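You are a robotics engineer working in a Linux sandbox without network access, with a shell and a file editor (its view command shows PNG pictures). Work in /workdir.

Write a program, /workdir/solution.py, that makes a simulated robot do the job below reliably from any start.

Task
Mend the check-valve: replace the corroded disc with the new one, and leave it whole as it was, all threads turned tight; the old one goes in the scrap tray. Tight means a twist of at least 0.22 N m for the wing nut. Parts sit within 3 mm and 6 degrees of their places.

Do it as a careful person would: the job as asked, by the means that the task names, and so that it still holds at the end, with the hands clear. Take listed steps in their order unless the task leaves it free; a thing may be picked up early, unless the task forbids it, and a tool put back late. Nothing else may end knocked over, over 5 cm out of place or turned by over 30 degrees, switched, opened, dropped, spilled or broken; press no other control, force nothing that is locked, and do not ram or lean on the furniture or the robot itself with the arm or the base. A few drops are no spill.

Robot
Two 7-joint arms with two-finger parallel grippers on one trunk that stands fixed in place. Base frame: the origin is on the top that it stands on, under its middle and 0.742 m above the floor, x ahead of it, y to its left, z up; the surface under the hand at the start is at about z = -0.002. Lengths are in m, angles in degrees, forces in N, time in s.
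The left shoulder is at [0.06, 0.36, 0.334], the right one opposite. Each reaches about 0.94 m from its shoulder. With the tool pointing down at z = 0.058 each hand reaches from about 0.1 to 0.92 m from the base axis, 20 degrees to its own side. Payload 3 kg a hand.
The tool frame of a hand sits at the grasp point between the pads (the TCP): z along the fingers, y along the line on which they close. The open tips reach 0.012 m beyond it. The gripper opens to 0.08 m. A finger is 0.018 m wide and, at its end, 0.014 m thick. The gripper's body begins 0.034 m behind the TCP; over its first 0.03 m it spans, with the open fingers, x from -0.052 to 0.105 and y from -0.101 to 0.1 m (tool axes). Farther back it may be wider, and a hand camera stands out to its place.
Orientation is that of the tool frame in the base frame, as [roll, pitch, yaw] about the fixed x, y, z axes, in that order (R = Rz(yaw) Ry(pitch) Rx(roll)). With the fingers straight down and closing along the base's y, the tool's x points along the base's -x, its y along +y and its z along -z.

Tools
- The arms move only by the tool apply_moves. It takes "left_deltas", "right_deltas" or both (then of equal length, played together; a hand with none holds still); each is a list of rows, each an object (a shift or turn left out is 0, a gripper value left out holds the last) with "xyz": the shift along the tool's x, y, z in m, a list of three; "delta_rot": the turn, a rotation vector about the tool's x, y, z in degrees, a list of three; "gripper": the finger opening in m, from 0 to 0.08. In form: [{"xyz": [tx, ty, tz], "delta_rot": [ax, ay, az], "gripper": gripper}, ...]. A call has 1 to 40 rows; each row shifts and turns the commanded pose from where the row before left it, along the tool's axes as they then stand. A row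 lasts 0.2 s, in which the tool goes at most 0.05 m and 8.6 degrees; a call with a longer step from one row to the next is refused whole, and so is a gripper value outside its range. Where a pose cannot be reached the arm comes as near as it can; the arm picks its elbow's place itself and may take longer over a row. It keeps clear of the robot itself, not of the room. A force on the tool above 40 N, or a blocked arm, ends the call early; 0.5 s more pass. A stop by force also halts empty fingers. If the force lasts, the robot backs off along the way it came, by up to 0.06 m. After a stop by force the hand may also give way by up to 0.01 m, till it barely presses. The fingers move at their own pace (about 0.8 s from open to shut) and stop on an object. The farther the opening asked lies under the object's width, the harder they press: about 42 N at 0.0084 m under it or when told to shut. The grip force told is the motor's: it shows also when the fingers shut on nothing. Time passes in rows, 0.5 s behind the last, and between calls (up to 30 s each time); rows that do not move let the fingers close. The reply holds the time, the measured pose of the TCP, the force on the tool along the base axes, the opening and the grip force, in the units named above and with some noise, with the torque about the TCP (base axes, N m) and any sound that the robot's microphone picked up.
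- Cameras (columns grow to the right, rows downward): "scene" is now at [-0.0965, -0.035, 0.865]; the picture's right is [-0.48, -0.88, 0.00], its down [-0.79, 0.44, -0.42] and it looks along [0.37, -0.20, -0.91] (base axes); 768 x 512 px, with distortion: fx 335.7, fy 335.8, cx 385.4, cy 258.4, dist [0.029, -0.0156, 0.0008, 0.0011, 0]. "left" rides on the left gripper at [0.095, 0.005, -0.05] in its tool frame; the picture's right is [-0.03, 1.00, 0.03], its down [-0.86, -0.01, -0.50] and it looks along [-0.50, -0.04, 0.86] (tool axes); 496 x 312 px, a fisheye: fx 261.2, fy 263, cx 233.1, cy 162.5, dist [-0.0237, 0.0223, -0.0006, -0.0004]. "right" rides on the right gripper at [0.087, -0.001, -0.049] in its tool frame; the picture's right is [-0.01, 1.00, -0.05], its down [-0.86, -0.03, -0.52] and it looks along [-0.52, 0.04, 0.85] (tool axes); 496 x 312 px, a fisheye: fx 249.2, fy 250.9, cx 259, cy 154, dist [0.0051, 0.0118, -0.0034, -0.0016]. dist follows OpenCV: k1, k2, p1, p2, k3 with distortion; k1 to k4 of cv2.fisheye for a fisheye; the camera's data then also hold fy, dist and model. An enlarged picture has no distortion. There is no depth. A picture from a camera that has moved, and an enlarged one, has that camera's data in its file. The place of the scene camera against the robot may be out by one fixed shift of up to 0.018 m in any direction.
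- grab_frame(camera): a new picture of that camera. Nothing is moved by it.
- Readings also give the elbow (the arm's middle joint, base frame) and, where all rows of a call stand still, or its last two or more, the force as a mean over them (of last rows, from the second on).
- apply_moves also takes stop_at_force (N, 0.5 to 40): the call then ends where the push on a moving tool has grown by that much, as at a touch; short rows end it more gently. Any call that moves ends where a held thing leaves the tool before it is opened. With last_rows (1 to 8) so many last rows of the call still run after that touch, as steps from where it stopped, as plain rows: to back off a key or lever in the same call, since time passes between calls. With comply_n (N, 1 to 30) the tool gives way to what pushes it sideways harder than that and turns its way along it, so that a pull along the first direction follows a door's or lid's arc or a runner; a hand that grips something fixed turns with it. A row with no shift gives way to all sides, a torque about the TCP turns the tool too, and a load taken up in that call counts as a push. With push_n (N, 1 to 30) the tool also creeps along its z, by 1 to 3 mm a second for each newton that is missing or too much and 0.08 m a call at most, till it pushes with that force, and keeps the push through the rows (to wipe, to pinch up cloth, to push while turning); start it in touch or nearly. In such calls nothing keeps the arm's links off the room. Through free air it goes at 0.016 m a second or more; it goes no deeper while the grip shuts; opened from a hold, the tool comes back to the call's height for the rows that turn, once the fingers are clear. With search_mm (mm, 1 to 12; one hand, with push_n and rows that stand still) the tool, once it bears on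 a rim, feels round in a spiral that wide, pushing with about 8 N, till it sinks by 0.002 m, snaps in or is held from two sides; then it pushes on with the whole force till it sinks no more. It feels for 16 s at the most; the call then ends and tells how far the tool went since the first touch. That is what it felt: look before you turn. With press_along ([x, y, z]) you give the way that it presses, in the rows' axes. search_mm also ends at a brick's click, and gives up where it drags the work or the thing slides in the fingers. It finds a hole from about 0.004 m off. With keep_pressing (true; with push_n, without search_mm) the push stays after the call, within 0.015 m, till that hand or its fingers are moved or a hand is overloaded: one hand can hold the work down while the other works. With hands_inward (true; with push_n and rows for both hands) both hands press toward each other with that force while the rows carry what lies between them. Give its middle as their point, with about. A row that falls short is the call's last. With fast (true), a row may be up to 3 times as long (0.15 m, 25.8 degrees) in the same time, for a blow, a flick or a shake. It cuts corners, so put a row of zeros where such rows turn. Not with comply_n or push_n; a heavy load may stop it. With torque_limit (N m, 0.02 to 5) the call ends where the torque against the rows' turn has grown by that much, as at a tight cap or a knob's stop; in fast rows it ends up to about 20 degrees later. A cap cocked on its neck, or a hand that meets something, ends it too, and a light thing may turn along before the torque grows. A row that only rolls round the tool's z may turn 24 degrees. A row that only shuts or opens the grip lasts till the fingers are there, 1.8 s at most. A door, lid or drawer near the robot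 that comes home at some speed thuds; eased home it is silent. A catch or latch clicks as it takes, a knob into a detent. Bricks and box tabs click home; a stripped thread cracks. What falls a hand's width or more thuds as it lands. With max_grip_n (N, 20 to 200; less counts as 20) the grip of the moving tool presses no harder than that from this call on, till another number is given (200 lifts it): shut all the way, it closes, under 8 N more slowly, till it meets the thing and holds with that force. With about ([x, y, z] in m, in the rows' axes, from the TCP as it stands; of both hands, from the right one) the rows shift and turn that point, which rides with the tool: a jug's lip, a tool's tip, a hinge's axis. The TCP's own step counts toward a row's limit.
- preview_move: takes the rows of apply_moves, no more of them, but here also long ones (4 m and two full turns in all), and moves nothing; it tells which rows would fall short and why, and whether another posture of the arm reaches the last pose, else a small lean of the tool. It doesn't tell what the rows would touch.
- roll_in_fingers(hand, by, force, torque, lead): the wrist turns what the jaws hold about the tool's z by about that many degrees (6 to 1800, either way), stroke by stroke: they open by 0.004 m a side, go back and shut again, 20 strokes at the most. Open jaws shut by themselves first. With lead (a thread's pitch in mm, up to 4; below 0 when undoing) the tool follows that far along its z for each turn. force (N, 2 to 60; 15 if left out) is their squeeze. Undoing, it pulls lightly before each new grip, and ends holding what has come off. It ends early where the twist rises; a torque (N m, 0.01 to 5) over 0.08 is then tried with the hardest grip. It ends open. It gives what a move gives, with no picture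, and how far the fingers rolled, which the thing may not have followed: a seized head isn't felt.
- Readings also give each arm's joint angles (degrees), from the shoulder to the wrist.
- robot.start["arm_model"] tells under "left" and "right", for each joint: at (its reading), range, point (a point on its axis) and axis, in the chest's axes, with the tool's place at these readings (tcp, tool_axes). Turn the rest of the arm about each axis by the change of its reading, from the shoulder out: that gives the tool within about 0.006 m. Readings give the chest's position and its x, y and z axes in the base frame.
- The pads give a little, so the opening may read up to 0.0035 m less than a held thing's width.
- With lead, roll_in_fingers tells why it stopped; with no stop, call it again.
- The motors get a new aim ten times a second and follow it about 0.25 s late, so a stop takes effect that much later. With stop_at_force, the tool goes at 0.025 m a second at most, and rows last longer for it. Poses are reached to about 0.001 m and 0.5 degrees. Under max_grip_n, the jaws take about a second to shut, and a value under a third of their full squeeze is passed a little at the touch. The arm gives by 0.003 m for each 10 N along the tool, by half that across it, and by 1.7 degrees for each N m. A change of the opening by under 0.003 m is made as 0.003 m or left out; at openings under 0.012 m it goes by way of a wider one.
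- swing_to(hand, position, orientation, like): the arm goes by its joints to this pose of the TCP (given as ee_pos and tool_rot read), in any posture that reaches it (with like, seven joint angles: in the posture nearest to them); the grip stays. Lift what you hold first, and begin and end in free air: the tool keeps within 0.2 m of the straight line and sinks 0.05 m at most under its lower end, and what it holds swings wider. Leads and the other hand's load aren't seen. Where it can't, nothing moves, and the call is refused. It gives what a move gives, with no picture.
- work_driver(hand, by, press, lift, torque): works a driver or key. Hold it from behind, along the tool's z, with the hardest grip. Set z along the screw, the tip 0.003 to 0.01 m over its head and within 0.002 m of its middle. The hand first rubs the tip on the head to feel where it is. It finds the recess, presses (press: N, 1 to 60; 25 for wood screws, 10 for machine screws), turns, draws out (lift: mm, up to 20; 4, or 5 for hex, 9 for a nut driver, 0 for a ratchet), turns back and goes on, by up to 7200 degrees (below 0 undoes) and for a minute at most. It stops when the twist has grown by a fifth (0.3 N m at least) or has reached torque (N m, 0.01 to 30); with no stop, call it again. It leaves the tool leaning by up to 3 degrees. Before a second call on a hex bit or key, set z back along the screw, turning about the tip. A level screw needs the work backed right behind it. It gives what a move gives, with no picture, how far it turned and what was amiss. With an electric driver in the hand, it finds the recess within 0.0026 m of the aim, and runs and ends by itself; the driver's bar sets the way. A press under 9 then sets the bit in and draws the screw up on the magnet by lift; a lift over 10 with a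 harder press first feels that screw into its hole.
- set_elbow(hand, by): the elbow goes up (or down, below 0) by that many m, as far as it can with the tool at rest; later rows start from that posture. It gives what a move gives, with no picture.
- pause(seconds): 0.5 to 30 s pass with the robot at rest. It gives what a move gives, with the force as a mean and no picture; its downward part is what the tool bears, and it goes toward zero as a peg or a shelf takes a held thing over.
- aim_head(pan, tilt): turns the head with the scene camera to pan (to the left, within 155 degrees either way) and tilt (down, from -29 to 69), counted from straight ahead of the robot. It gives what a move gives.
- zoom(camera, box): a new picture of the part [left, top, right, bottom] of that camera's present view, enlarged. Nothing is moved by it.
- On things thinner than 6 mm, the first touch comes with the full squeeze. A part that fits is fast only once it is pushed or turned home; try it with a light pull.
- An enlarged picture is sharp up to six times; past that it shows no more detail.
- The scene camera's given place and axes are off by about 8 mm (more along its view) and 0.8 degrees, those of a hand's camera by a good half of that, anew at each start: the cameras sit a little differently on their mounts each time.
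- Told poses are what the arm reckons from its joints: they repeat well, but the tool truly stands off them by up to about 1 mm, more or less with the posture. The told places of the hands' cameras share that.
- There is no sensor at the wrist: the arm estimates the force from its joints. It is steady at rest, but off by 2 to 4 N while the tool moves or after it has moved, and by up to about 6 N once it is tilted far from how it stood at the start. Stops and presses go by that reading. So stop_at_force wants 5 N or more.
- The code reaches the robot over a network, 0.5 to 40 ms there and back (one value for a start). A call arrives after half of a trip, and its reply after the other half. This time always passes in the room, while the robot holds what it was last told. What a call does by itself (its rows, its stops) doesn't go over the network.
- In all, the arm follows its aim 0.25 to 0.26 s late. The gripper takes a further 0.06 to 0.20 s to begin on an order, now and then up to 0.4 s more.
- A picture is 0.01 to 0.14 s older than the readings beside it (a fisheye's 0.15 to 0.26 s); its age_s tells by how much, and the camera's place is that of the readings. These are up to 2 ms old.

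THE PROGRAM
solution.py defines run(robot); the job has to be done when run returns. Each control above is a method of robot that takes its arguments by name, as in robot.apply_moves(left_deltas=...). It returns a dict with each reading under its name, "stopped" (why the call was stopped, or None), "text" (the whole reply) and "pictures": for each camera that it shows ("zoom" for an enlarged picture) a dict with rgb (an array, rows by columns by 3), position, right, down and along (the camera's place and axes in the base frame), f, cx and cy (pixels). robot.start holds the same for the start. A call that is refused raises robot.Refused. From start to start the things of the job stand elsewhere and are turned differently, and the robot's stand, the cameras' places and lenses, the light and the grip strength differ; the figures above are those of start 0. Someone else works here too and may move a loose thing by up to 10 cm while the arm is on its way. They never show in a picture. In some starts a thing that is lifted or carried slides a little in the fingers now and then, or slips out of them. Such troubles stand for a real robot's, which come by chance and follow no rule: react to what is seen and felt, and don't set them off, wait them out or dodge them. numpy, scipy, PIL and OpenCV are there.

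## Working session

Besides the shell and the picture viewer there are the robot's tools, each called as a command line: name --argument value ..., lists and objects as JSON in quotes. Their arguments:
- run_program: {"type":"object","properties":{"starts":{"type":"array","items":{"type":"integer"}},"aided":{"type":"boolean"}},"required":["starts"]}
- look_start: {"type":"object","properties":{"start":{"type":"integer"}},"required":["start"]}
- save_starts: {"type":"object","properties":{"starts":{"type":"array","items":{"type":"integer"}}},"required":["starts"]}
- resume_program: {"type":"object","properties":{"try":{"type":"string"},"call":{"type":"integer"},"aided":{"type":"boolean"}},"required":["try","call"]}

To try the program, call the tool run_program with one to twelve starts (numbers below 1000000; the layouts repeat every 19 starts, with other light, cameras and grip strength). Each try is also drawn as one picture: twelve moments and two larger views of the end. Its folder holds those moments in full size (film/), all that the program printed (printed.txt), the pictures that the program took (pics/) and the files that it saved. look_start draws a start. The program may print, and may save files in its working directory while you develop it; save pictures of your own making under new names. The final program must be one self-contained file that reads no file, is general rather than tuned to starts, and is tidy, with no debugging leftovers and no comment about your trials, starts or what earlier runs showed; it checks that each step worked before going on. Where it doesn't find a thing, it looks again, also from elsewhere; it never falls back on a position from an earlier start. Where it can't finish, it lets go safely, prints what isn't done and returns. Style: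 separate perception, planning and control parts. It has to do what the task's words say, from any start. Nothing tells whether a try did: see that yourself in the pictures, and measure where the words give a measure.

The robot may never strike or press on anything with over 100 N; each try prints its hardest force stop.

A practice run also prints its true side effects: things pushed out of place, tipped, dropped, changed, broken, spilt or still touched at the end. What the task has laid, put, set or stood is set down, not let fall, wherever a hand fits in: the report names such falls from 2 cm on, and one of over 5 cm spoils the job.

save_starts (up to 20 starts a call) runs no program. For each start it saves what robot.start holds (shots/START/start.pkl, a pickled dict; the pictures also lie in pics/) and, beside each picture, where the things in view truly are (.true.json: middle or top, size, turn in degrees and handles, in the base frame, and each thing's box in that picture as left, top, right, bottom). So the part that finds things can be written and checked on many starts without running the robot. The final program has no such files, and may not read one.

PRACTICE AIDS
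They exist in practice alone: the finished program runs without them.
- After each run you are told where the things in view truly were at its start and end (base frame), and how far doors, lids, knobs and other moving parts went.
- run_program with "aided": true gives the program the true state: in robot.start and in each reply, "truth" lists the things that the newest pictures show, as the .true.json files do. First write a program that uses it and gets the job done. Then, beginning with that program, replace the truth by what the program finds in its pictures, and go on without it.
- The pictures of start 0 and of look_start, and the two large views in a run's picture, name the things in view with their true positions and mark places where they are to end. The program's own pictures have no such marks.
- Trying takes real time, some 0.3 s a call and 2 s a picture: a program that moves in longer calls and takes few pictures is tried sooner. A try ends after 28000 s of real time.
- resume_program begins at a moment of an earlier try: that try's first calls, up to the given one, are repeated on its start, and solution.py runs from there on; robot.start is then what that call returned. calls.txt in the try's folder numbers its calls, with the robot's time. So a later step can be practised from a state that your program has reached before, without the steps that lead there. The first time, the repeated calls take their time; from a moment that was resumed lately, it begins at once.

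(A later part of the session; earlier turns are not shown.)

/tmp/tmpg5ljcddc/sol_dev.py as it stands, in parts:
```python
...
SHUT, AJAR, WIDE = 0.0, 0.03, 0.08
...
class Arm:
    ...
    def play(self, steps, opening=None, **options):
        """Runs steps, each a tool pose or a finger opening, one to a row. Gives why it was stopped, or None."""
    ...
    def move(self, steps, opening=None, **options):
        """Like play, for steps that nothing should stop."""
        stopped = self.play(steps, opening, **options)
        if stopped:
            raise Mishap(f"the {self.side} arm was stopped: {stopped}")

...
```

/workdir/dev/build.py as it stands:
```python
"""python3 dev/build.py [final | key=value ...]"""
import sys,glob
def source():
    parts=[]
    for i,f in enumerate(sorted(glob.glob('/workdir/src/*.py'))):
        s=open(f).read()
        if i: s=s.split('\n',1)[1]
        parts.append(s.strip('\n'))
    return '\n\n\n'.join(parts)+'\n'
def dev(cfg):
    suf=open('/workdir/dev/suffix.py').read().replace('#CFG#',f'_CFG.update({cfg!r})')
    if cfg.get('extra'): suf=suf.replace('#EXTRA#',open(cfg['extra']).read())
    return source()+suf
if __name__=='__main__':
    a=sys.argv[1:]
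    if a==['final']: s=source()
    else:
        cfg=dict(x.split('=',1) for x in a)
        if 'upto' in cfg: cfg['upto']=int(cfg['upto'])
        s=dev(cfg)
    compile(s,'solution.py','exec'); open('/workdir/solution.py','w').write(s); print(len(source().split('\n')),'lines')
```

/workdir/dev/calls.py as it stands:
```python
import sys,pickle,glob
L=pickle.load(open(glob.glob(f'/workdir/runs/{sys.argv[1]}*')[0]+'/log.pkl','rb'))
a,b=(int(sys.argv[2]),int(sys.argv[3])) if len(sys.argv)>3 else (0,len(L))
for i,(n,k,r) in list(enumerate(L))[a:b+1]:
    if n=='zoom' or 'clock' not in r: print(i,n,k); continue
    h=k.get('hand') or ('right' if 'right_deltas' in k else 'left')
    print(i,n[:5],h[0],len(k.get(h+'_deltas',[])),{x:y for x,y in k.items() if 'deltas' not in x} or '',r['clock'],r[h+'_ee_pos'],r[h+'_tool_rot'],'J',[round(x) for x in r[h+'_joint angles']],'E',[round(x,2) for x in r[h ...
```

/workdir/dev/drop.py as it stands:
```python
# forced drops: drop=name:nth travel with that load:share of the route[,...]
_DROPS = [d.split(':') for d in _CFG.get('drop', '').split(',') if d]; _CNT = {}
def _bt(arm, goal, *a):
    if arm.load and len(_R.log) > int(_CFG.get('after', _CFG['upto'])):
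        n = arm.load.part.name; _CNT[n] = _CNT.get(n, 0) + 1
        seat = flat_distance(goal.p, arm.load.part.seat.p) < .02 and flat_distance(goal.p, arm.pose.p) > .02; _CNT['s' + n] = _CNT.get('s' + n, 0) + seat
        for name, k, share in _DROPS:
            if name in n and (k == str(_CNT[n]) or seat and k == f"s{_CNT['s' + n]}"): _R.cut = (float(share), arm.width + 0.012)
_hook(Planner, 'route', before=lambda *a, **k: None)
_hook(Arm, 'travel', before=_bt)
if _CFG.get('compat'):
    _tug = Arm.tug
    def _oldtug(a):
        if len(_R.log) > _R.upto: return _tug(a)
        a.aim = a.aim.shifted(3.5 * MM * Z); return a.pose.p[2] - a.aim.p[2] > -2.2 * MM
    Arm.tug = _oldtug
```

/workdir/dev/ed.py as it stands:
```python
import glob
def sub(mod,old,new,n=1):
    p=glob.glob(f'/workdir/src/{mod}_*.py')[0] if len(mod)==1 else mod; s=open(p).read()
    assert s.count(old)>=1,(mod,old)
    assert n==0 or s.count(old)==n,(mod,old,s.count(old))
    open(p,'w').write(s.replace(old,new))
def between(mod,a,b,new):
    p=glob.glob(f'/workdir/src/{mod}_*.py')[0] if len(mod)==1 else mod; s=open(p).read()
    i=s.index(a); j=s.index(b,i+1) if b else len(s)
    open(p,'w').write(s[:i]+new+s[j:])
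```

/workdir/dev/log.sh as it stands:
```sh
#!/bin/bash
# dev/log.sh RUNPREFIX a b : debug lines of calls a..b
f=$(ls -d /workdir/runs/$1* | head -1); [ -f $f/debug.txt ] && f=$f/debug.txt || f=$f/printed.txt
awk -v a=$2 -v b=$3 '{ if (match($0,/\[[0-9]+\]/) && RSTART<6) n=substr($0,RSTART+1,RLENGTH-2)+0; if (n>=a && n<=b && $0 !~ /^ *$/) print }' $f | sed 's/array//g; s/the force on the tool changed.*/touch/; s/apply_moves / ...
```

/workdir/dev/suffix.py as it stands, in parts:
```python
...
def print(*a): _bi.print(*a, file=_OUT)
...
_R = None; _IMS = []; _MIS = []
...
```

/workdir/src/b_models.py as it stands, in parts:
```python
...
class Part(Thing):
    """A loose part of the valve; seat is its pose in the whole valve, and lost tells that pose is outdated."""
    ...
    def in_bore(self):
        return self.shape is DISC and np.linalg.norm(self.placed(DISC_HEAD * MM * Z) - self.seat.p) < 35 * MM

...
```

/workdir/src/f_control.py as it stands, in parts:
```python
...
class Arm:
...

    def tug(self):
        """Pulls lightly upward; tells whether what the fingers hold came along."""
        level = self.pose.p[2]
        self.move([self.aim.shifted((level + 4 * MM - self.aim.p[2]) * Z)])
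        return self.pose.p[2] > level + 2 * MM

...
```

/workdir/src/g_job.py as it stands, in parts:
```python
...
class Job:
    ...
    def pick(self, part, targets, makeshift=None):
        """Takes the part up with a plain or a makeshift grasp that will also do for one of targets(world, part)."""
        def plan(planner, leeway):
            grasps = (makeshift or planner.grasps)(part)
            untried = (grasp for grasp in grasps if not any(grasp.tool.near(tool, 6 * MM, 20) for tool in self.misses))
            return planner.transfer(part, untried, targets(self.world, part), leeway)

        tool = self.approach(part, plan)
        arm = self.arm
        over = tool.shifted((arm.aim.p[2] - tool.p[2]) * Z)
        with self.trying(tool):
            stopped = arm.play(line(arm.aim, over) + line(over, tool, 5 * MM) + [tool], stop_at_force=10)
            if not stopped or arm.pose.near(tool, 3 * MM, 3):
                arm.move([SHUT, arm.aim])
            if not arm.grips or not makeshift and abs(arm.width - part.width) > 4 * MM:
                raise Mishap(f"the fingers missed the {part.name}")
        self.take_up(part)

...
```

resume_program --try "064_start77" --call 196 --aided true

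```text
start 77: the program ran to its end; ended at 685 s after 61 calls; force stops 0; side effects: none; picture: runs/068_start77/film.png
truly, at the start (base frame, m): new disc middle [0.44, -0.29, 0.032], turned -161.0 degrees; valve bonnet middle [0.352, -0.273, 0.087], turned -97.0 degrees; wing nut middle [0.358, -0.217, 0.088], turned -97.0 degrees; wing nut middle [0.345, -0.33, 0.088], turned -97.0 degrees; scrap tray top [0.276, -0.446, -0.001], turned -108.0 degrees; valve leaflet middle [0.601, -0.356, 0.125], turned -94.0 degrees; scrap tray middle [0.276, -0.446, 0.011], turned -108.0 degrees; cap nut middle [0.385, 0.17, 0.027], turned -102.0 degrees; clamping nut middle [0.294, -0.67, 0.003], turned -118.0 degrees
truly, at the end (base frame, m): new disc middle [0.351, -0.274, 0.059], turned -162.0 degrees; valve bonnet middle [0.471, -0.003, 0.017], turned -141.0 degrees; wing nut middle [0.332, -0.084, 0.007], turned -63.0 degrees; wing nut middle [0.261, -0.074, 0.007], turned -31.0 degrees; corroded disc middle [0.278, -0.449, 0.036], turned 5.0 degrees; scrap tray top [0.276, -0.446, -0.001], turned -108.0 degrees; scrap tray middle [0.276, -0.446, 0.011], turned -108.0 degrees; valve leaflet middle [0.601, -0.356, 0.125], turned -94.0 degrees; injector leaflet middle [0.613, 0.383, 0.125], turned -79.0 degrees; nozzle middle [0.461, 0.332, 0.025], turned -142.0 degrees; clamping nut middle [0.294, -0.67, 0.003], turned -118.0 degrees; cap nut middle [0.385, 0.17, 0.027], turned -102.0 degrees; stop disc middle [0.334, 0.28, 0.001], turned -50.0 degrees
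None [{'name': 'corroded disc', 'centre': [0.343, -0.268, 0.064], 'size': [0.047, 0.047, 0.073], 'yaw': -89.0, 'tilt': 34, 'foot_top_z': [0.015, 0.112]}]
[168] the corroded disc left the fingers
[184] neither hand has room or reach for the corroded disc
stop: asked
calls 230 clock 685 real 138 cpu 47
```

```bash
cd /workdir && dev/log.sh 068 165 260
```

```text
[165] 388s match corroded disc [ 351.7 -273.5 23.3] yaw -96.7 sup 0.64 err [ 0.7 -0.5 0.5] yaw 0.3 tilt 0.0/0 #38
 [168] 
[168] 518s MISHAP the corroded disc left the fingers
[168] 518s == free_hand right
[169] 546s == scrap corroded disc right
[176] 560s tray [ 278.1 -447.8 -4.6] yaw 162.4 [150. 120. 60.] err [ 2.1 -1.8 -0.6] yaw -89.6 tilt 0.0/0 #39
[184] 580s anyhow corroded disc [ 360.3 -279.6 34.6] yaw 152.8 sup 0.65 err [ 0.8 -0.3 0.8] yaw 61.8 tilt 33.5/34 ['#40', '#41', '#42']
[184] 580s MISHAP neither hand has room or reach for the corroded disc
[186] 602s match corroded disc [ 360.4 -279.5 34.6] yaw -27.0 sup 0.71 err [ 0.9 -0.3 0.8] yaw 62.0 tilt 33.5/34 #43
[191] 609s held corroded disc shift [-0.6 0.2 1.3] turn [-0. 0.5 0. ] sup 0.73 err [-0.1 -0.1 0.1] yaw 62.1 tilt 34.0/33 #44
[193] 613s bare True [301.7 46.1 -4.6] #45
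[195] 615s held corroded disc shift [-0.2 -0. -0.2] turn [-0. -0.6 -0.1] sup 0.78 err [-0.7 0.5 1. ] yaw 56.1 tilt 0.8/1 #46
 [196] stopped in row 16 (right hand): touch
[196] 619s lowered, left 0.5 F [ 0.5 0.5 -0.3]
[199] 622s match corroded disc [301.6 46.5 -4.6] yaw -29.0 sup 0.73 err [-0.4 0.5 -0.4] yaw 55.0 tilt 0.0/0 #47
[201] 627s match corroded disc [303. 46.1 -4.6] yaw -27.2 sup 0.64 err [ 1. 0.1 -0.4] yaw 56.8 tilt 0.0/0 #48
[205] 632s held corroded disc shift [ 1.4 0.2 -0.7] turn [ 0. -1. 0.2] sup 0.70 err [1.5 0.1 1.6] yaw 56.6 tilt 1.0/0 #49
[208] 643s tray seen 0.78 err [ 2.1 -1.8 -0.6] yaw -89.6 tilt 0.0/0 #50
[211] 647s held corroded disc shift [-0.1 0.1 -0.2] turn [-0. 0.1 -0.1] sup 0.65 err [0.3 0. 1.3] yaw 57.2 tilt 0.1/1 #51
 [212] stopped in row 12 (right hand): touch
[212] 650s lowered, left 1.5 F [0.9 1.1 0.2]
[215] 653s match corroded disc [ 279. -449.1 -0.6] yaw 62.4 sup 0.62 err [ 1. -0.1 -0.4] yaw 57.4 tilt 0.0/0 #52
[215] 653s == put_in new disc right
[219] 668s match new disc [ 440.3 -290.9 -4. ] yaw -48.6 sup 0.79 err [ 0.3 -0.9 0.2] yaw -67.6 tilt 0.0/0 #53
[223] 673s held new disc shift [ 1. 0.2 -0.1] turn [-0. -0.8 0.2] sup 0.75 err [-0.8 -0.1 0.6] yaw -67.8 tilt 0.8/0 #54
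[225] 676s held new disc shift [ 0.1 -0.1 -0.1] turn [-0. 0.1 -0.6] sup 0.74 err [-0.6 -0.4 0.7] yaw -67.3 tilt 0.3/1 #55
 [226] stopped in row 27 (right hand): touch
[226] 682s lowered, left 0.9 F [-0.3 0.2 -0.8]
[229] 685s match new disc [ 351.9 -274.6 23.3] yaw -49.2 sup 0.75 err [ 0.9 -0.6 0.5] yaw -67.2 tilt 0.0/0 #56
stop: asked
```

```bash
cd /workdir && python3 dev/calls.py 067 186 191; python3 - <<'E'
import pickle,glob
L=pickle.load(open(glob.glob('/workdir/runs/067*')[0]+'/log.pkl','rb'))
for i in (165,168,169,185,187,188,189,190,192,198):
    r=L[i][2]; T=r.get('truth'); T=T['things'] if isinstance(T,dict) else T
    print(i,[x for x in T or [] if 'corroded' in x['name']], r.get('right_torque'), r.get('right_grip_force'))
print(L[189][2]['text']); print(L[189][1]); print(L[190][1])
E
```

```text
186 apply r 26  466.7 [0.3605, -0.2745, 0.1197] [179.9, -22.0, -144.2] J [4, -4, 15, 158, -7, 47, -11] E [0.12, -0.34, 0.65] F [-0.2, 0.6, 1.4] T 0.04 w 0.027 
187 zoom {'camera': 'right', 'box': [165, 131, 350, 312]}
188 apply r 9 {'stop_at_force': 10} 469.2 [0.36, -0.2745, 0.0891] [179.9, -22.0, -144.2] J [3, 3, 15, 158, -11, 42, -8] E [0.15, -0.33, 0.65] F [-0.3, 0.7, 2.9] T -0.03 w 0.027 
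189 apply r 2  470.2 [0.3576, -0.2746, 0.0884] [179.8, -22.4, -144.1] J [3, 3, 15, 158, -11, 42, -8] E [0.15, -0.33, 0.65] F [0.4, 0.8, 1.4] T -0.13 w 0.0195 stopped in row 1 (right hand): the force on the tool passed its limit at 70 N (the readings are from after the stop); the commanded pose is now the measured one
190 apply r 6  472.0 [0.3578, -0.2735, 0.1237] [179.8, -22.4, -144.1] J [4, -4, 15, 158, -7, 48, -12] E [0.11, -0.33, 0.66] F [0.5, 0.7, 1.6] T -0.17 w 0.0195 
191 apply r 20  476.8 [0.2878, -0.6325, 0.2215] [-179.9, -0.1, -75.2] J [-10, -32, -44, 160, -30, 48, -133] E [-0.06, -0.4, 0.63] F [1.8, 0.3, 1.0] T 0.03 w 0.0295 
165 [{'name': 'corroded disc', 'centre': [0.351, -0.273, 0.059], 'size': [0.047, 0.047, 0.073], 'yaw': -97.0, 'tilt': 0, 'foot_top_z': [0.023, 0.095]}] None None
168 [{'name': 'corroded disc', 'centre': [0.358, -0.274, 0.057], 'size': [0.047, 0.047, 0.073], 'yaw': -95.0, 'tilt': 5, 'foot_top_z': [0.019, 0.095]}] [0.07, -0.16, -0.12] 21.6
169 [{'name': 'corroded disc', 'centre': [0.358, -0.274, 0.057], 'size': [0.047, 0.047, 0.073], 'yaw': -95.0, 'tilt': 5, 'foot_top_z': [0.019, 0.096]}] [0.06, -0.17, -0.12] 0.2
185 [{'name': 'corroded disc', 'centre': [0.358, -0.274, 0.058], 'size': [0.047, 0.047, 0.073], 'yaw': -95.0, 'tilt': 5, 'foot_top_z': [0.019, 0.096]}] None None
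187 [{'name': 'corroded disc', 'centre': [0.358, -0.274, 0.057], 'size': [0.047, 0.047, 0.073], 'yaw': -96.0, 'tilt': 5, 'foot_top_z': [0.019, 0.096]}] None None
188 [{'name': 'corroded disc', 'centre': [0.358, -0.274, 0.057], 'size': [0.047, 0.047, 0.073], 'yaw': -95.0, 'tilt': 5, 'foot_top_z': [0.019, 0.096]}] [0.05, -0.29, -0.03] 0.1
189 [{'name': 'corroded disc', 'centre': [0.349, -0.283, 0.064], 'size': [0.047, 0.047, 0.073], 'yaw': -132.0, 'tilt': 34, 'foot_top_z': [0.016, 0.111]}] [0.05, -0.1, -0.13] 0.1
190 [{'name': 'corroded disc', 'centre': [0.349, -0.283, 0.064], 'size': [0.047, 0.047, 0.073], 'yaw': -132.0, 'tilt': 34, 'foot_top_z': [0.016, 0.111]}] [-0.03, -0.17, -0.17] 0.1
192 [{'name': 'corroded disc', 'centre': [0.349, -0.283, 0.064], 'size': [0.047, 0.047, 0.073], 'yaw': -132.0, 'tilt': 34, 'foot_top_z': [0.016, 0.111]}] None None
198 [{'name': 'corroded disc', 'centre': [0.349, -0.283, 0.064], 'size': [0.047, 0.047, 0.073], 'yaw': -132.0, 'tilt': 34, 'foot_top_z': [0.016, 0.111]}] None None
clock: 470.2
left_ee_pos: [0.4798, 0.36, 0.3999]
left_tool_rot: [179.8, -0.2, 180.0]
left_ft_force: [1.2, -0.4, -1.8]
left_mean force: [1.22, -0.34, -1.84]
left_torque: [0.03, 0.22, 0.1]
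left_gripper_width: 0.0445
left_grip_force: 0.1
left_joint angles: [0.0, -24.7, 0.1, 133.9, -0.1, 70.9, 0.1]
left_elbow: [0.0029, 0.3601, 0.656]
right_ee_pos: [0.3576, -0.2746, 0.0884]
right_tool_rot: [179.8, -22.4, -144.1]
right_ft_force: [0.4, 0.8, 1.4]
right_mean force: [-1.4, 1.44, 3.01]
right_torque: [0.05, -0.1, -0.13]
right_gripper_width: 0.0195
right_grip_force: 0.1
right_joint angles: [3.1, 2.6, 14.9, 157.6, -10.8, 41.9, -8.3]
right_elbow: [0.1531, -0.334, 0.6461]
right joints allow a turn about the tool's z of: [120.0, -200.0]
chest position: [0.0, -0.0, 0.334]
chest axes: [[1.0, 0.0, 0.0], [0.0, 1.0, 0.0], [0.0, 0.0, 1.0]]
head pan, tilt: [-32.5, 58.0]
stops so far: 1, the hardest at 70 N
stopped in row 1 (right hand): the force on the tool passed its limit at 70 N (the readings are from after the stop); the commanded pose is now the measured one
{'right_deltas': [{'gripper': 0.0}, {'xyz': [0.0, 0.0, 0.0], 'delta_rot': [0.0, 0.0, 0.0]}]}
{'right_deltas': [{'xyz': [0.003334, 2.8e-05, -0.00809], 'delta_rot': [0.0, 0.0, 0.0]}, {'xyz': [0.003334, 2.8e-05, -0.00809], 'delta_rot': [0.0, 0.0, 0.0]}, {'xyz': [0.003334, 2.8e-05, -0.00809], 'delta_rot': [0.0, 0.0, 0.0]}, {'xyz': [0.003334, 2.8e-05, -0.00809], 'delta_rot': [0.0, 0.0, 0.0]}, {'xyz': [0.0, 0.0, 0.0], 'delta_rot': [0.0, 0.0, 0.0]}, {'xyz': [0.0, 0.0, 0.0], 'delta_rot': [0.0, 0.0, 0.0]}]}
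```

```bash
cd /workdir && sed -n '186,191p' runs/067_start77/calls.txt; cat > solution.py <<'E'
def run(robot):
    def show(tag, r):
        T = r.get('truth'); T = T['things'] if isinstance(T, dict) else T
        d = [(x['centre'], x['tilt'], x['foot_top_z']) for x in T or [] if 'corroded' in x['name']]
        print(tag, r['clock'], r['right_ee_pos'], r['right_ft_force'], r['right_gripper_width'], r['right_grip_force'], r['stopped'], d)
    show('start', robot.start)
    show('soft', robot.apply_moves(right_deltas=[{'gripper': 0.0}, {}], max_grip_n=20))
    show('hard', robot.apply_moves(right_deltas=[{'gripper': 0.0}, {}], max_grip_n=200))
    show('up', robot.apply_moves(right_deltas=[{'xyz': [0.001, 0, -0.0025]}] * 3))
E
```

```text
186 466.7 s apply_moves
187 466.7 s zoom
188 469.2 s apply_moves
189 470.2 s apply_moves
190 472.0 s apply_moves
191 476.8 s apply_moves
```

resume_program --try "067_start77" --call 188 --aided true

```text
start 77: the program ran to its end; ended at 473 s after 3 calls; force stops 0; side effects: nv old is still touched; picture: runs/069_start77/film.png
truly, at the start (base frame, m): new disc middle [0.44, -0.29, 0.032], turned -161.0 degrees; valve bonnet middle [0.352, -0.273, 0.087], turned -97.0 degrees; wing nut middle [0.358, -0.217, 0.088], turned -97.0 degrees; wing nut middle [0.345, -0.33, 0.088], turned -97.0 degrees; scrap tray top [0.276, -0.446, -0.001], turned -108.0 degrees; valve leaflet middle [0.601, -0.356, 0.125], turned -94.0 degrees; scrap tray middle [0.276, -0.446, 0.011], turned -108.0 degrees; cap nut middle [0.385, 0.17, 0.027], turned -102.0 degrees; clamping nut middle [0.294, -0.67, 0.003], turned -118.0 degrees
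truly, at the end (base frame, m): new disc middle [0.44, -0.29, 0.032], turned -161.0 degrees; valve bonnet middle [0.471, -0.003, 0.017], turned -141.0 degrees; wing nut middle [0.332, -0.084, 0.007], turned -63.0 degrees; wing nut middle [0.261, -0.074, 0.007], turned -31.0 degrees; corroded disc middle [0.351, -0.278, 0.075], turned -102.0 degrees; scrap tray top [0.276, -0.446, -0.001], turned -108.0 degrees; scrap tray middle [0.276, -0.446, 0.011], turned -108.0 degrees; valve leaflet middle [0.601, -0.356, 0.125], turned -94.0 degrees; injector leaflet middle [0.613, 0.383, 0.125], turned -79.0 degrees; nozzle middle [0.461, 0.332, 0.025], turned -142.0 degrees; clamping nut middle [0.294, -0.67, 0.003], turned -118.0 degrees; cap nut middle [0.385, 0.17, 0.027], turned -102.0 degrees; stop disc middle [0.334, 0.28, 0.001], turned -50.0 degrees
start 469.2 [0.3602, -0.2744, 0.0891] [-0.3, 0.7, 2.9] 0.027 0.0 None [([0.358, -0.274, 0.057], 5, [0.019, 0.096])]
soft 470.9 [0.3596, -0.2743, 0.0887] [-2.4, 3.6, 2.5] 0.0135 16.4 None [([0.352, -0.278, 0.069], 10, [0.028, 0.109])]
hard 471.9 [0.3595, -0.2743, 0.0886] [-2.7, 3.6, 2.7] 0.0132 29.2 None [([0.352, -0.278, 0.069], 10, [0.028, 0.109])]
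up 473.0 [0.3589, -0.2735, 0.0958] [-4.7, 5.8, -2.7] 0.0132 28.7 None [([0.351, -0.278, 0.075], 10, [0.034, 0.116])]
```

```bash
cd /workdir/dev && python3 - <<'E'
from ed import *
sub('f','''    def tug(self):
''','''    def grasp(self):
        """Shuts the fingers gently, so that a part that sits askew can settle, and then hard."""
        self.play([SHUT, self.aim], max_grip_n=20)
        self.move([SHUT, self.aim], max_grip_n=200)

    def tug(self):
''')
sub('g','''                arm.move([SHUT, arm.aim])
''','''                arm.grasp()
''')
import pickle,glob
L=pickle.load(open(glob.glob('/workdir/runs/065*')[0]+'/log.pkl','rb'))
print([(i,L[i][2]['right_grip_force'],L[i][2]['right_gripper_width']) for i in (167,168,181,182)])
open('/workdir/dev/oldgrip.py','w').write('''
_gr = Arm.grasp
def _grasp(a):
    if _R.old and len(_R.log) <= _R.upto and 'max_grip_n' not in _R.old[len(_R.log)][1]: return a.move([SHUT, a.aim])
    return _gr(a)
Arm.grasp = _grasp
_ib = Part.in_bore.fget
Part.in_bore = property(lambda p: _ib(p) and not (_R.old and len(_R.log) <= _R.upto))
'''+open('/workdir/dev/drop.py').read())
E
cd /workdir; python3 dev/build.py stop=put_in replay=/workdir/runs/067_start77/log.pkl upto=188 extra=dev/oldgrip.py last=290
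```

```text
[(167, 29.3, 0.0135), (168, 29.1, 0.0135), (181, 28.9, 0.0132), (182, 29.2, 0.0132)]
1840 lines
```

resume_program --try "067_start77" --call 188 --aided true

```text
start 77: the program ran to its end; ended at 656 s after 74 calls; force stops 1, the hardest at 40 N; side effects: none; picture: runs/070_start77/film.png
truly, at the start (base frame, m): new disc middle [0.44, -0.29, 0.032], turned -161.0 degrees; valve bonnet middle [0.352, -0.273, 0.087], turned -97.0 degrees; wing nut middle [0.358, -0.217, 0.088], turned -97.0 degrees; wing nut middle [0.345, -0.33, 0.088], turned -97.0 degrees; scrap tray top [0.276, -0.446, -0.001], turned -108.0 degrees; valve leaflet middle [0.601, -0.356, 0.125], turned -94.0 degrees; scrap tray middle [0.276, -0.446, 0.011], turned -108.0 degrees; cap nut middle [0.385, 0.17, 0.027], turned -102.0 degrees; clamping nut middle [0.294, -0.67, 0.003], turned -118.0 degrees
truly, at the end (base frame, m): new disc middle [0.351, -0.273, 0.059], turned -162.0 degrees; valve bonnet middle [0.471, -0.003, 0.017], turned -141.0 degrees; wing nut middle [0.332, -0.084, 0.007], turned -63.0 degrees; wing nut middle [0.261, -0.074, 0.007], turned -31.0 degrees; corroded disc middle [0.305, -0.456, 0.036], turned -92.0 degrees; scrap tray top [0.276, -0.446, -0.001], turned -108.0 degrees; scrap tray middle [0.276, -0.446, 0.011], turned -108.0 degrees; valve leaflet middle [0.601, -0.356, 0.125], turned -94.0 degrees; injector leaflet middle [0.613, 0.383, 0.125], turned -79.0 degrees; nozzle middle [0.461, 0.332, 0.025], turned -142.0 degrees; cap nut middle [0.385, 0.17, 0.027], turned -102.0 degrees; stop disc middle [0.334, 0.28, 0.001], turned -50.0 degrees
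[190] the fingers missed the corroded disc
[200] the corroded disc is not where it was
[215] neither hand has room or reach for the corroded disc
stop: asked
calls 263 clock 656 real 227 cpu 63
```

```bash
cd /workdir && dev/log.sh 070 186 300; python3 dev/calls.py 070 188 194
```

```text
[187] 467s match corroded disc [ 355. -274.7 24.2] yaw -174.2 sup 0.64 err [ 0.2 -0.9 3.3] yaw -78.2 tilt 5.0/5 #43
 [189] stops so far: 1, the hardest at 40 N stopped in row 1 (right hand): the force on the tool passed its limit at 40 N (the readings are from after the stop); is now the measured one
[190] 502s MISHAP the fingers missed the corroded disc
[190] 502s == free_hand right
[192] 505s == scrap corroded disc right
[198] 518s tray [ 278.1 -447.8 -4.6] yaw 162.3 [150. 120. 60.] err [ 2.1 -1.8 -0.6] yaw -89.7 tilt 0.0/0 #44
[200] 522s match corroded disc [ 353.2 -272.3 24.2] yaw -178.1 sup 0.28 err [ 8.4 10.2 -2.7] yaw -75.1 tilt 5.0/35 #45
[200] 522s MISHAP the corroded disc is not where it was
[200] 522s == free_hand right
[200] 522s == scrap corroded disc right
[206] 536s tray [ 278. -447.7 -4.6] yaw 162.2 [150. 120. 60.] err [ 2. -1.7 -0.6] yaw -89.8 tilt 0.0/0 #46
[215] 554s anyhow corroded disc [ 356.1 -264.5 35. ] yaw -118.0 sup 0.66 err [-0. -0.7 1.6] yaw -15.0 tilt 35.1/35 ['#47', '#48', '#49']
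[215] 554s MISHAP neither hand has room or reach for the corroded disc
[218] 575s match corroded disc [ 355.7 -265. 35. ] yaw -118.1 sup 0.58 err [-0.6 -1.1 1.6] yaw -15.1 tilt 35.1/35 #50
[224] 584s held corroded disc shift [-0.2 0.1 0.4] turn [-0. -0.1 0. ] sup 0.73 err [-0. -1.1 0.7] yaw -16.0 tilt 35.1/35 #51
[226] 589s bare True [301.7 46.1 -4.6] #52
[228] 591s held corroded disc shift [-0.2 -0. 0.1] turn [ 0. -0.1 -0.1] sup 0.70 err [-0.6 0. 1.6] yaw -13.1 tilt 0.1/0 #53
 [229] stops so far: 1, the hardest at 40 N stopped in row 14 (right hand): touch
[229] 594s lowered, left 1.2 F [0.4 2.3 2.1]
[232] 598s match corroded disc [303. 46.6 -4.6] yaw 154.3 sup 0.63 err [-0. 0.6 -0.4] yaw -11.7 tilt 0.0/0 #54
[234] 607s match corroded disc [303.5 46.1 -4.6] yaw 154.5 sup 0.60 err [ 0.5 0.1 -0.4] yaw -11.5 tilt 0.0/0 #55
[239] 614s held corroded disc shift [ 2. 0.5 -1.2] turn [ 0. -1. 1.] sup 0.67 err [1.4 0.6 1.9] yaw -12.4 tilt 1.1/1 #56
[241] 623s tray seen 0.80 err [ 2. -1.7 -0.6] yaw -89.8 tilt 0.0/0 #57
[243] 625s held corroded disc shift [-0.4 -0.3 0. ] turn [-0. 2.3 -0. ] sup 0.69 err [-0.6 0.2 1.9] yaw -10.4 tilt 2.5/4 #58
[245] 627s held corroded disc shift [-0.5 0. 0.8] turn [-0. 0.3 -0.3] sup 0.69 err [-0.2 0.1 1.2] yaw -10.2 tilt 0.4/1 #59
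 [246] stops so far: 1, the hardest at 40 N stopped in row 13 (right hand): touch
[246] 631s lowered, left 1.6 F [ 0.9 1. -0.8]
[249] 634s match corroded disc [ 305.9 -456.6 -0.6] yaw -101.9 sup 0.66 err [ 0.9 -0.6 -0.4] yaw -9.9 tilt 0.0/0 #60
[249] 634s == put_in new disc right
[251] 638s match new disc [ 440.5 -290.9 -4. ] yaw -48.6 sup 0.79 err [ 0.5 -0.9 0.2] yaw -67.6 tilt 0.0/0 #61
[256] 644s held new disc shift [ 0.7 -0.1 0.5] turn [ 0. -0.7 1.8] sup 0.75 err [ 0. -0.9 0.8] yaw -69.4 tilt 0.7/0 #62
[258] 647s held new disc shift [-0.1 0.2 -0.6] turn [ 0. 0.1 -0.6] sup 0.76 err [-0.2 -0.3 1.5] yaw -68.7 tilt 0.1/1 #63
 [259] stops so far: 1, the hardest at 40 N stopped in row 25 (right hand): touch
[259] 653s lowered, left 0.5 F [-0.5 1.2 -0.2]
[262] 656s match new disc [ 351.3 -273.5 23.3] yaw -49.7 sup 0.73 err [ 0.3 -0.5 0.5] yaw -67.7 tilt 0.0/0 #64
stop: asked
188 apply r 9 {'stop_at_force': 10} 469.2 [0.36, -0.2745, 0.0891] [179.9, -22.0, -144.2] J [3, 3, 15, 158, -11, 42, -8] E [0.15, -0.33, 0.65] F [-0.3, 0.7, 2.9] T -0.03 w 0.027 
189 apply r 2 {'max_grip_n': 20} 500.3 [0.3597, -0.2742, 0.0893] [179.8, -22.1, -144.2] J [3, 2, 15, 158, -11, 42, -8] E [0.15, -0.33, 0.65] F [0.4, 1.0, 1.9] T -0.06 w 0.0163 stopped in row 1 (right hand): the force on the tool passed its limit at 40 N (the readings are from after the stop); the commanded pose is now the measured one
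190 apply r 2 {'max_grip_n': 200} 501.7 [0.3597, -0.2743, 0.0892] [179.8, -22.1, -144.2] J [3, 2, 15, 158, -11, 42, -8] E [0.15, -0.33, 0.65] F [0.2, 0.9, 1.9] T -0.05 w 0.0 
191 apply r 2  503.1 [0.3598, -0.2743, 0.0891] [179.8, -22.1, -144.2] J [3, 2, 15, 158, -11, 42, -8] E [0.15, -0.33, 0.65] F [0.3, 1.1, 2.1] T -0.03 w 0.03 
192 apply r 6  504.8 [0.3596, -0.2744, 0.1192] [179.8, -22.1, -144.2] J [4, -3, 15, 158, -7, 47, -11] E [0.12, -0.34, 0.65] F [-0.4, 1.9, 0.7] T 0.06 w 0.03 
193 apply r 20  509.7 [0.288, -0.6342, 0.2221] [-180.0, 0.0, -74.9] J [-10, -31, -44, 160, -29, 48, -134] E [-0.06, -0.4, 0.64] F [1.0, 0.0, 0.8] T -0.01 w 0.03 
194 zoom {'camera': 'right', 'box': [54, 0, 444, 312]}
```

```bash
cd /workdir && for r in 060_start65 060_start66 060_start67 060_start68 060_start69 042_start61 042_start64; do echo $r $(grep -m1 "held corroded" runs/$r/debug.txt | cut -c1-12) $(grep -m1 "held new" runs/$r/debug.txt | cut -c1-12); done; n=$(grep -m1 "held corroded" runs/060_start66/debug.txt | sed 's/\].*//; s/\[//'); echo $n; python3 dev/build.py stop=put_in replay=/workdir/runs/060_start66/log.pkl upto=$n extra=dev/oldgrip.py drop=corroded:1:0.0,new:s1:1.0,new:s2:0.9 last=340
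```

```text
060_start65 [152] 353s h [166] 374s h
060_start66 [149] 342s h [163] 368s h
060_start67 [196] 463s h [210] 483s h
060_start68 [181] 416s h [195] 436s h
060_start69 [187] 426s h [201] 448s h
042_start61 [166] 376s h [180] 398s h
042_start64 [146] 327s h [162] 354s h
149
1840 lines
```

resume_program --try "060_start66" --call 149 --aided true

```text
start 66: the program ran to its end; ended at 510 s after 65 calls; force stops 0; side effects: none; picture: runs/071_start66/film.png
truly, at the start (base frame, m): new disc middle [0.405, -0.091, 0.027], turned -158.0 degrees; valve bonnet middle [0.404, -0.222, 0.083], turned -85.0 degrees; wing nut middle [0.398, -0.166, 0.083], turned -85.0 degrees; wing nut middle [0.409, -0.278, 0.085], turned -178.0 degrees; scrap tray top [0.356, -0.437, -0.005], turned -64.0 degrees; valve leaflet middle [0.638, -0.092, 0.121], turned -89.0 degrees; scrap tray middle [0.356, -0.437, 0.006], turned -64.0 degrees; clamping nut middle [0.349, -0.646, 0.0], turned -76.0 degrees; clamping nut middle [0.416, -0.645, 0.0], turned -92.0 degrees; channel plate middle [0.411, -0.78, 0.008], turned -93.0 degrees; channel plate middle [0.335, -0.788, 0.008], turned -85.0 degrees; channel plate middle [0.274, -0.806, 0.008], turned -85.0 degrees; plate rest middle [0.386, -0.803, -0.001], turned -88.0 degrees; channel plate middle [0.531, -0.775, 0.008], turned -85.0 degrees
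truly, at the end (base frame, m): new disc middle [0.403, -0.223, 0.055], turned -148.0 degrees; valve bonnet middle [0.183, -0.033, 0.013], turned -84.0 degrees; wing nut middle [0.304, -0.042, 0.003], turned -11.0 degrees; wing nut middle [0.353, 0.038, 0.003], turned 165.0 degrees; corroded disc middle [0.349, -0.421, 0.031], turned 125.0 degrees; scrap tray top [0.356, -0.437, -0.005], turned -64.0 degrees; scrap tray middle [0.356, -0.437, 0.006], turned -64.0 degrees; valve leaflet middle [0.638, -0.092, 0.121], turned -89.0 degrees; clamping nut middle [0.416, -0.645, 0.0], turned -92.0 degrees
[150] the corroded disc left the fingers
[189] the new disc left the fingers
stop: asked
calls 213 clock 510 real 175 cpu 51
```

```bash
cd /workdir && dev/log.sh 071 149 400 170 | grep -v "tray\|==\|touch"; python3 dev/build.py stop=put_in replay=/workdir/runs/060_start65/log.pkl upto=152 extra=dev/oldgrip.py drop=corroded:1:0.0,new:s1:1.0,new:s2:1.0 last=340
```

```text
[149] 342s held corroded disc shift [ 0.9 0.1 -0. ] turn [ 0. -0.5 0.3] sup 0.64 err [-0.3 1.4 0.8] yaw -0.5 tilt 0.5/0 #34
 [150] 
[150] 367s MISHAP the corroded disc left the fingers
[165] 398s anyhow corroded disc [ 403. -221.6 19.6] yaw -15.9 sup 0.68 err [0.2 0.5 0.4] yaw 69.1 tilt 0.3/0 ['#36', '#37', '#38']
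[167] 415s match corroded disc [ 402.8 -221.1 19.6] yaw -15.7 sup 0.70 err [-0.2 0.9 0.4] yaw 69.3 tilt 0.0/0 #39
[173] 424s held corroded disc shift [ 0.5 -0.1 0.7] turn [ 0. -0.6 0.4] sup 0.60 err [-0.8 0.9 0.4] yaw 68.9 tilt 0.6/0 #40
[177] 432s held corroded disc shift [-0.2 0.2 -0.3] turn [-0. -0. -0.4] sup 0.65 err [ 0.2 -0.8 1. ] yaw 69.3 tilt 0.0/1 #42
[178] 436s lowered, left 0.5 F [ 0.2 0.9 -2.5]
[181] 439s match corroded disc [ 348.8 -421.3 -4.4] yaw -167.5 sup 0.68 err [-0.2 -0.3 0.4] yaw 67.5 tilt 0.0/0 #43
[183] 444s match new disc [404.8 -89.7 -6.6] yaw 0.4 sup 0.78 err [-0.2 1.3 2.3] yaw -21.6 tilt 0.0/0 #44
[188] 451s held new disc shift [-1.1 -0.3 2. ] turn [-0. -0.7 0. ] sup 0.84 err [-0.7 0.8 -0.5] yaw -21.7 tilt 0.6/0 #45
 [189] 
[189] 456s MISHAP the new disc left the fingers
[198] 473s anyhow new disc [ 402.8 -222.4 19.8] yaw -80.4 sup 0.77 err [-1.1 0.6 0.7] yaw 67.6 tilt 0.2/0 ['#46', '#47', '#48']
[200] 490s match new disc [ 403.9 -221.5 19.8] yaw -81.4 sup 0.77 err [-0.1 1.5 0.7] yaw 66.6 tilt 0.0/0 #49
[206] 499s held new disc shift [-0.2 -0.1 1.4] turn [-0. -0.4 -0.4] sup 0.84 err [-0.4 0.8 -0.7] yaw 67.0 tilt 0.4/0 #50
[208] 501s held new disc shift [-0.3 -0. 0. ] turn [ 0. 0.1 -0.2] sup 0.84 err [-0.5 0.6 -0.5] yaw 67.2 tilt 0.3/0 #51
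[209] 507s lowered, left -0.6 F [-0.5 0.8 -1.6]
[212] 510s match new disc [ 402.9 -222. 19.1] yaw -82.0 sup 0.78 err [-0.1 1. 0. ] yaw 66.0 tilt 0.0/0 #52
stop: asked
1840 lines
```

resume_program --try "060_start65" --call 152 --aided true

```text
start 65: the program ran to its end; ended at 516 s after 64 calls; force stops 0; side effects: none; picture: runs/072_start65/film.png
truly, at the start (base frame, m): new disc middle [0.264, -0.146, 0.027], turned -137.0 degrees; valve bonnet middle [0.371, -0.196, 0.082], turned -86.0 degrees; wing nut middle [0.367, -0.141, 0.082], turned -86.0 degrees; wing nut middle [0.375, -0.251, 0.084], turned 166.0 degrees; scrap tray top [0.331, -0.417, -0.004], turned -65.0 degrees; scrap tray middle [0.331, -0.417, 0.006], turned -65.0 degrees; valve leaflet middle [0.591, -0.296, 0.123], turned -98.0 degrees; clamping nut middle [0.291, -0.605, 0.0], turned -71.0 degrees; clamping nut middle [0.42, -0.609, 0.0], turned -130.0 degrees; channel plate middle [0.192, -0.708, 0.006], turned -83.0 degrees; channel plate middle [0.381, -0.754, 0.008], turned -86.0 degrees
truly, at the end (base frame, m): new disc middle [0.371, -0.196, 0.054], turned -137.0 degrees; valve bonnet middle [0.462, 0.134, 0.014], turned -86.0 degrees; wing nut middle [0.341, -0.015, 0.003], turned -65.0 degrees; wing nut middle [0.241, -0.036, 0.003], turned 156.0 degrees; corroded disc middle [0.328, -0.404, 0.031], turned -84.0 degrees; scrap tray top [0.331, -0.417, -0.004], turned -65.0 degrees; valve leaflet middle [0.591, -0.296, 0.123], turned -98.0 degrees; scrap tray middle [0.331, -0.417, 0.006], turned -65.0 degrees; clamping nut middle [0.42, -0.609, 0.0], turned -130.0 degrees
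[153] the corroded disc left the fingers
[191] the new disc left the fingers
stop: asked
calls 215 clock 516 real 158 cpu 50
```

```bash
cd /workdir && dev/log.sh 072 152 400 170 | grep -v "tray\|==\|touch"
```

```text
[152] 353s held corroded disc shift [-0.9 0.7 0.5] turn [-0. 0. -1.1] sup 0.72 err [ 0.6 -0.5 0.2] yaw 0.6 tilt 0.1/0 #34
 [153] 
[153] 378s MISHAP the corroded disc left the fingers
[167] 407s anyhow corroded disc [ 371.3 -196. 20. ] yaw 51.2 sup 0.68 err [0.4 0.1 1. ] yaw -43.8 tilt 0.2/0 ['#36', '#37', '#38']
[169] 423s match corroded disc [ 371.2 -195.2 20. ] yaw -129.3 sup 0.85 err [0.2 0.8 1. ] yaw -44.3 tilt 0.0/0 #39
[175] 432s held corroded disc shift [-0.7 0.6 0.9] turn [ 0. 0. -1.6] sup 0.73 err [ 0.7 -0.5 0.5] yaw -42.7 tilt 0.3/0 #40
[179] 438s held corroded disc shift [ 0.3 -0.2 0. ] turn [ 0. -0.4 1.1] sup 0.74 err [ 0.1 -0.6 0.5] yaw -43.8 tilt 0.4/0 #42
[180] 442s lowered, left -0.1 F [ 0.8 0.2 -1.3]
[183] 445s match corroded disc [ 328.5 -404.6 -3.4] yaw -128.7 sup 0.87 err [ 0.5 -0.6 0.6] yaw -44.7 tilt 0.0/0 #43
[185] 448s match new disc [ 264.1 -146.5 -6.9] yaw -25.0 sup 0.92 err [ 0.1 -0.5 1.1] yaw -68.0 tilt 0.0/0 #44
[190] 455s held new disc shift [-0.1 0.5 0.4] turn [ 0. -0.1 0.1] sup 0.91 err [ 0.5 -0.6 0.1] yaw -68.1 tilt 0.2/0 #45
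 [191] 
[191] 460s MISHAP the new disc left the fingers
[200] 480s anyhow new disc [ 371.3 -197. 19.5] yaw -80.1 sup 0.85 err [0.2 0. 0.5] yaw 56.9 tilt 0.1/0 ['#46', '#47', '#48']
[202] 496s match new disc [ 371.2 -197. 19.5] yaw -78.8 sup 0.82 err [0.2 0. 0.5] yaw 58.2 tilt 0.0/0 #49
[208] 505s held new disc shift [-0. 0.2 0.3] turn [-0. -0.1 2.7] sup 0.87 err [ 0.2 -0.8 0.2] yaw 55.5 tilt 0.1/0 #50
[210] 507s held new disc shift [-0.1 0.5 0.1] turn [ 0. -0. 0.4] sup 0.87 err [ 0.5 -0.7 0.7] yaw 55.1 tilt 0.1/0 #51
[211] 513s lowered, left -0.1 F [ 1.6 -0.5 -1.5]
[214] 516s match new disc [ 371.6 -196.6 19.5] yaw -82.5 sup 0.82 err [ 0.6 -0.6 0.5] yaw 54.5 tilt 0.0/0 #52
stop: asked
```

```bash
cd /workdir && python3 dev/build.py stop=put_in replay=/workdir/runs/060_start65/log.pkl upto=152 extra=dev/oldgrip.py drop=corroded:1:0.12,new:s1:0.86 last=360
```

```text
1840 lines
```

resume_program --try "060_start65" --call 152 --aided true

```text
start 65: the program ran to its end; ended at 539 s after 79 calls; force stops 0; side effects: none; picture: runs/073_start65/film.png
truly, at the start (base frame, m): new disc middle [0.264, -0.146, 0.027], turned -137.0 degrees; valve bonnet middle [0.371, -0.196, 0.082], turned -86.0 degrees; wing nut middle [0.367, -0.141, 0.082], turned -86.0 degrees; wing nut middle [0.375, -0.251, 0.084], turned 166.0 degrees; scrap tray top [0.331, -0.417, -0.004], turned -65.0 degrees; scrap tray middle [0.331, -0.417, 0.006], turned -65.0 degrees; valve leaflet middle [0.591, -0.296, 0.123], turned -98.0 degrees; clamping nut middle [0.291, -0.605, 0.0], turned -71.0 degrees; clamping nut middle [0.42, -0.609, 0.0], turned -130.0 degrees; channel plate middle [0.192, -0.708, 0.006], turned -83.0 degrees; channel plate middle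 [0.381, -0.754, 0.008], turned -86.0 degrees
truly, at the end (base frame, m): new disc middle [0.372, -0.197, 0.054], turned -157.0 degrees; valve bonnet middle [0.462, 0.134, 0.014], turned -86.0 degrees; wing nut middle [0.341, -0.015, 0.003], turned -65.0 degrees; wing nut middle [0.241, -0.036, 0.003], turned 156.0 degrees; corroded disc middle [0.333, -0.414, 0.031], turned -141.0 degrees; scrap tray top [0.331, -0.417, -0.004], turned -65.0 degrees; valve leaflet middle [0.591, -0.296, 0.123], turned -98.0 degrees; scrap tray middle [0.331, -0.417, 0.006], turned -65.0 degrees; clamping nut middle [0.42, -0.609, 0.0], turned -130.0 degrees; clamping nut middle [0.291, -0.605, 0.0], turned -71.0 degrees
[153] the corroded disc left the fingers
[191] the new disc left the fingers
[200] neither hand has room or reach for the new disc
stop: asked
calls 230 clock 539 real 176 cpu 47
```

```bash
cd /workdir && dev/log.sh 073 152 400 170 | grep -v "tray\|==\|touch\|held\|lowered"
```

```text
 [153] 
[153] 378s MISHAP the corroded disc left the fingers
[167] 408s anyhow corroded disc [ 371.1 -195.8 21.4] yaw -85.3 sup 0.63 err [ 0.2 -0. 2.4] yaw 57.7 tilt 0.5/0 ['#36', '#37', '#38']
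[169] 418s match corroded disc [ 370.4 -193.7 21.4] yaw -83.3 sup 0.78 err [-0.6 2.3 2.4] yaw 59.7 tilt 0.0/0 #39
[183] 440s match corroded disc [ 333.1 -413.6 -3.4] yaw -84.6 sup 0.86 err [0.1 0.4 0.6] yaw 56.4 tilt 0.0/0 #43
[185] 443s match new disc [ 264.2 -146.6 -6.9] yaw -25.0 sup 0.91 err [ 0.2 -0.6 1.1] yaw -68.0 tilt 0.0/0 #44
 [191] 
[191] 455s MISHAP the new disc left the fingers
[200] 475s anyhow new disc [ 373.5 -185.9 31.3] yaw -100.4 sup 0.80 err [ 0.4 -0.8 1.1] yaw 13.6 tilt 37.4/37 ['#46', '#47', '#48']
[200] 475s MISHAP neither hand has room or reach for the new disc
[202] 494s match new disc [ 373.8 -185.6 31.3] yaw -100.5 sup 0.79 err [ 0.7 -0.4 1.1] yaw 13.5 tilt 37.4/37 #49
[210] 506s bare True [301.3 103.7 -7.4] #51
[216] 515s match new disc [301.6 103.4 -7.4] yaw -145.9 sup 0.87 err [-0.4 -0.6 0.6] yaw 11.1 tilt 0.0/0 #53
[218] 519s match new disc [302.4 103.8 -7.4] yaw -146.1 sup 0.91 err [ 0.4 -0.2 0.6] yaw 10.9 tilt 0.0/0 #54
[229] 539s match new disc [ 372.1 -197. 19.5] yaw -146.9 sup 0.80 err [0.1 0. 0.5] yaw 10.1 tilt 0.0/0 #57
stop: asked
```

```bash
cd /workdir && python3 dev/build.py stop=put_in replay=/workdir/runs/060_start65/log.pkl upto=152 extra=dev/oldgrip.py drop=corroded:1:0.25,new:s1:0.68 last=400
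```

```text
1840 lines
```

resume_program --try "060_start65" --call 152 --aided true

```text
start 65: the program ran to its end; ended at 564 s after 84 calls; force stops 0; side effects: none; picture: runs/074_start65/film.png
truly, at the start (base frame, m): new disc middle [0.264, -0.146, 0.027], turned -137.0 degrees; valve bonnet middle [0.371, -0.196, 0.082], turned -86.0 degrees; wing nut middle [0.367, -0.141, 0.082], turned -86.0 degrees; wing nut middle [0.375, -0.251, 0.084], turned 166.0 degrees; scrap tray top [0.331, -0.417, -0.004], turned -65.0 degrees; scrap tray middle [0.331, -0.417, 0.006], turned -65.0 degrees; valve leaflet middle [0.591, -0.296, 0.123], turned -98.0 degrees; clamping nut middle [0.291, -0.605, 0.0], turned -71.0 degrees; clamping nut middle [0.42, -0.609, 0.0], turned -130.0 degrees; channel plate middle [0.192, -0.708, 0.006], turned -83.0 degrees; channel plate middle [0.381, -0.754, 0.008], turned -86.0 degrees
truly, at the end (base frame, m): new disc middle [0.372, -0.197, 0.054], turned -151.0 degrees; valve bonnet middle [0.462, 0.134, 0.014], turned -86.0 degrees; wing nut middle [0.341, -0.015, 0.003], turned -65.0 degrees; wing nut middle [0.241, -0.036, 0.003], turned 156.0 degrees; corroded disc middle [0.328, -0.404, 0.031], turned -77.0 degrees; scrap tray top [0.331, -0.417, -0.004], turned -65.0 degrees; valve leaflet middle [0.591, -0.296, 0.123], turned -98.0 degrees; scrap tray middle [0.331, -0.417, 0.006], turned -65.0 degrees; clamping nut middle [0.42, -0.609, 0.0], turned -130.0 degrees; clamping nut middle [0.291, -0.605, 0.0], turned -71.0 degrees
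[153] the corroded disc left the fingers
[211] the new disc left the fingers
stop: asked
calls 235 clock 564 real 223 cpu 51
```

```bash
cd /workdir && dev/log.sh 074 152 400 170 | grep -v "tray\|==\|touch\|held\|lowered" | head -50; python3 dev/build.py stop=put_in replay=/workdir/runs/060_start66/log.pkl upto=149 extra=dev/oldgrip.py drop=corroded:1:0.2,new:s1:0.7 last=400
```

```text
 [153] 
[153] 376s MISHAP the corroded disc left the fingers
[168] 406s anyhow corroded disc [ 369.1 -302.1 23.4] yaw -67.3 sup 0.27 err [ -4.5 -71.2 -31.4] yaw 10.7 tilt 91.3/0 ['#36', '#37', '#38']
[174] 428s sightings corroded disc [] ['#39', '#40', '#41']
[180] 439s sightings corroded disc [([ 369.4, -197.6, 57.6]), ([ 24.8, -227.6, 100.9]), ([ 24.9, -166.8, 107.2])] ['#42', '#43', '#44']
[187] 457s anyhow corroded disc [ 371.3 -196.6 19.7] yaw -156.4 sup 0.73 err [ 0.2 -0.4 0.7] yaw -78.4 tilt 0.3/0 ['#45', '#46', '#47']
[189] 474s match corroded disc [ 371.7 -196.4 19.7] yaw -156.9 sup 0.86 err [ 0.7 -0.4 0.7] yaw -78.9 tilt 0.0/0 #48
[203] 494s match corroded disc [ 328. -404.2 -3.4] yaw -156.8 sup 0.86 err [ 0. -0.2 0.6] yaw -79.8 tilt 0.0/0 #52
[205] 498s match new disc [ 264.3 -146.3 -6.9] yaw -24.9 sup 0.91 err [ 0.3 -0.3 1.1] yaw -67.9 tilt 0.0/0 #53
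 [211] 
[211] 508s MISHAP the new disc left the fingers
[220] 528s anyhow new disc [ 371.2 -196. 19.6] yaw 106.7 sup 0.85 err [ 0.2 -0. 0.6] yaw 77.7 tilt 0.1/0 ['#55', '#56', '#57']
[222] 544s match new disc [ 371.2 -195.7 19.6] yaw -72.5 sup 0.83 err [0.2 0.3 0.6] yaw 78.5 tilt 0.0/0 #58
[234] 564s match new disc [ 371.8 -197.2 19.5] yaw -71.1 sup 0.84 err [-0.2 -0.2 0.5] yaw 79.9 tilt 0.0/0 #61
stop: asked
1840 lines
```

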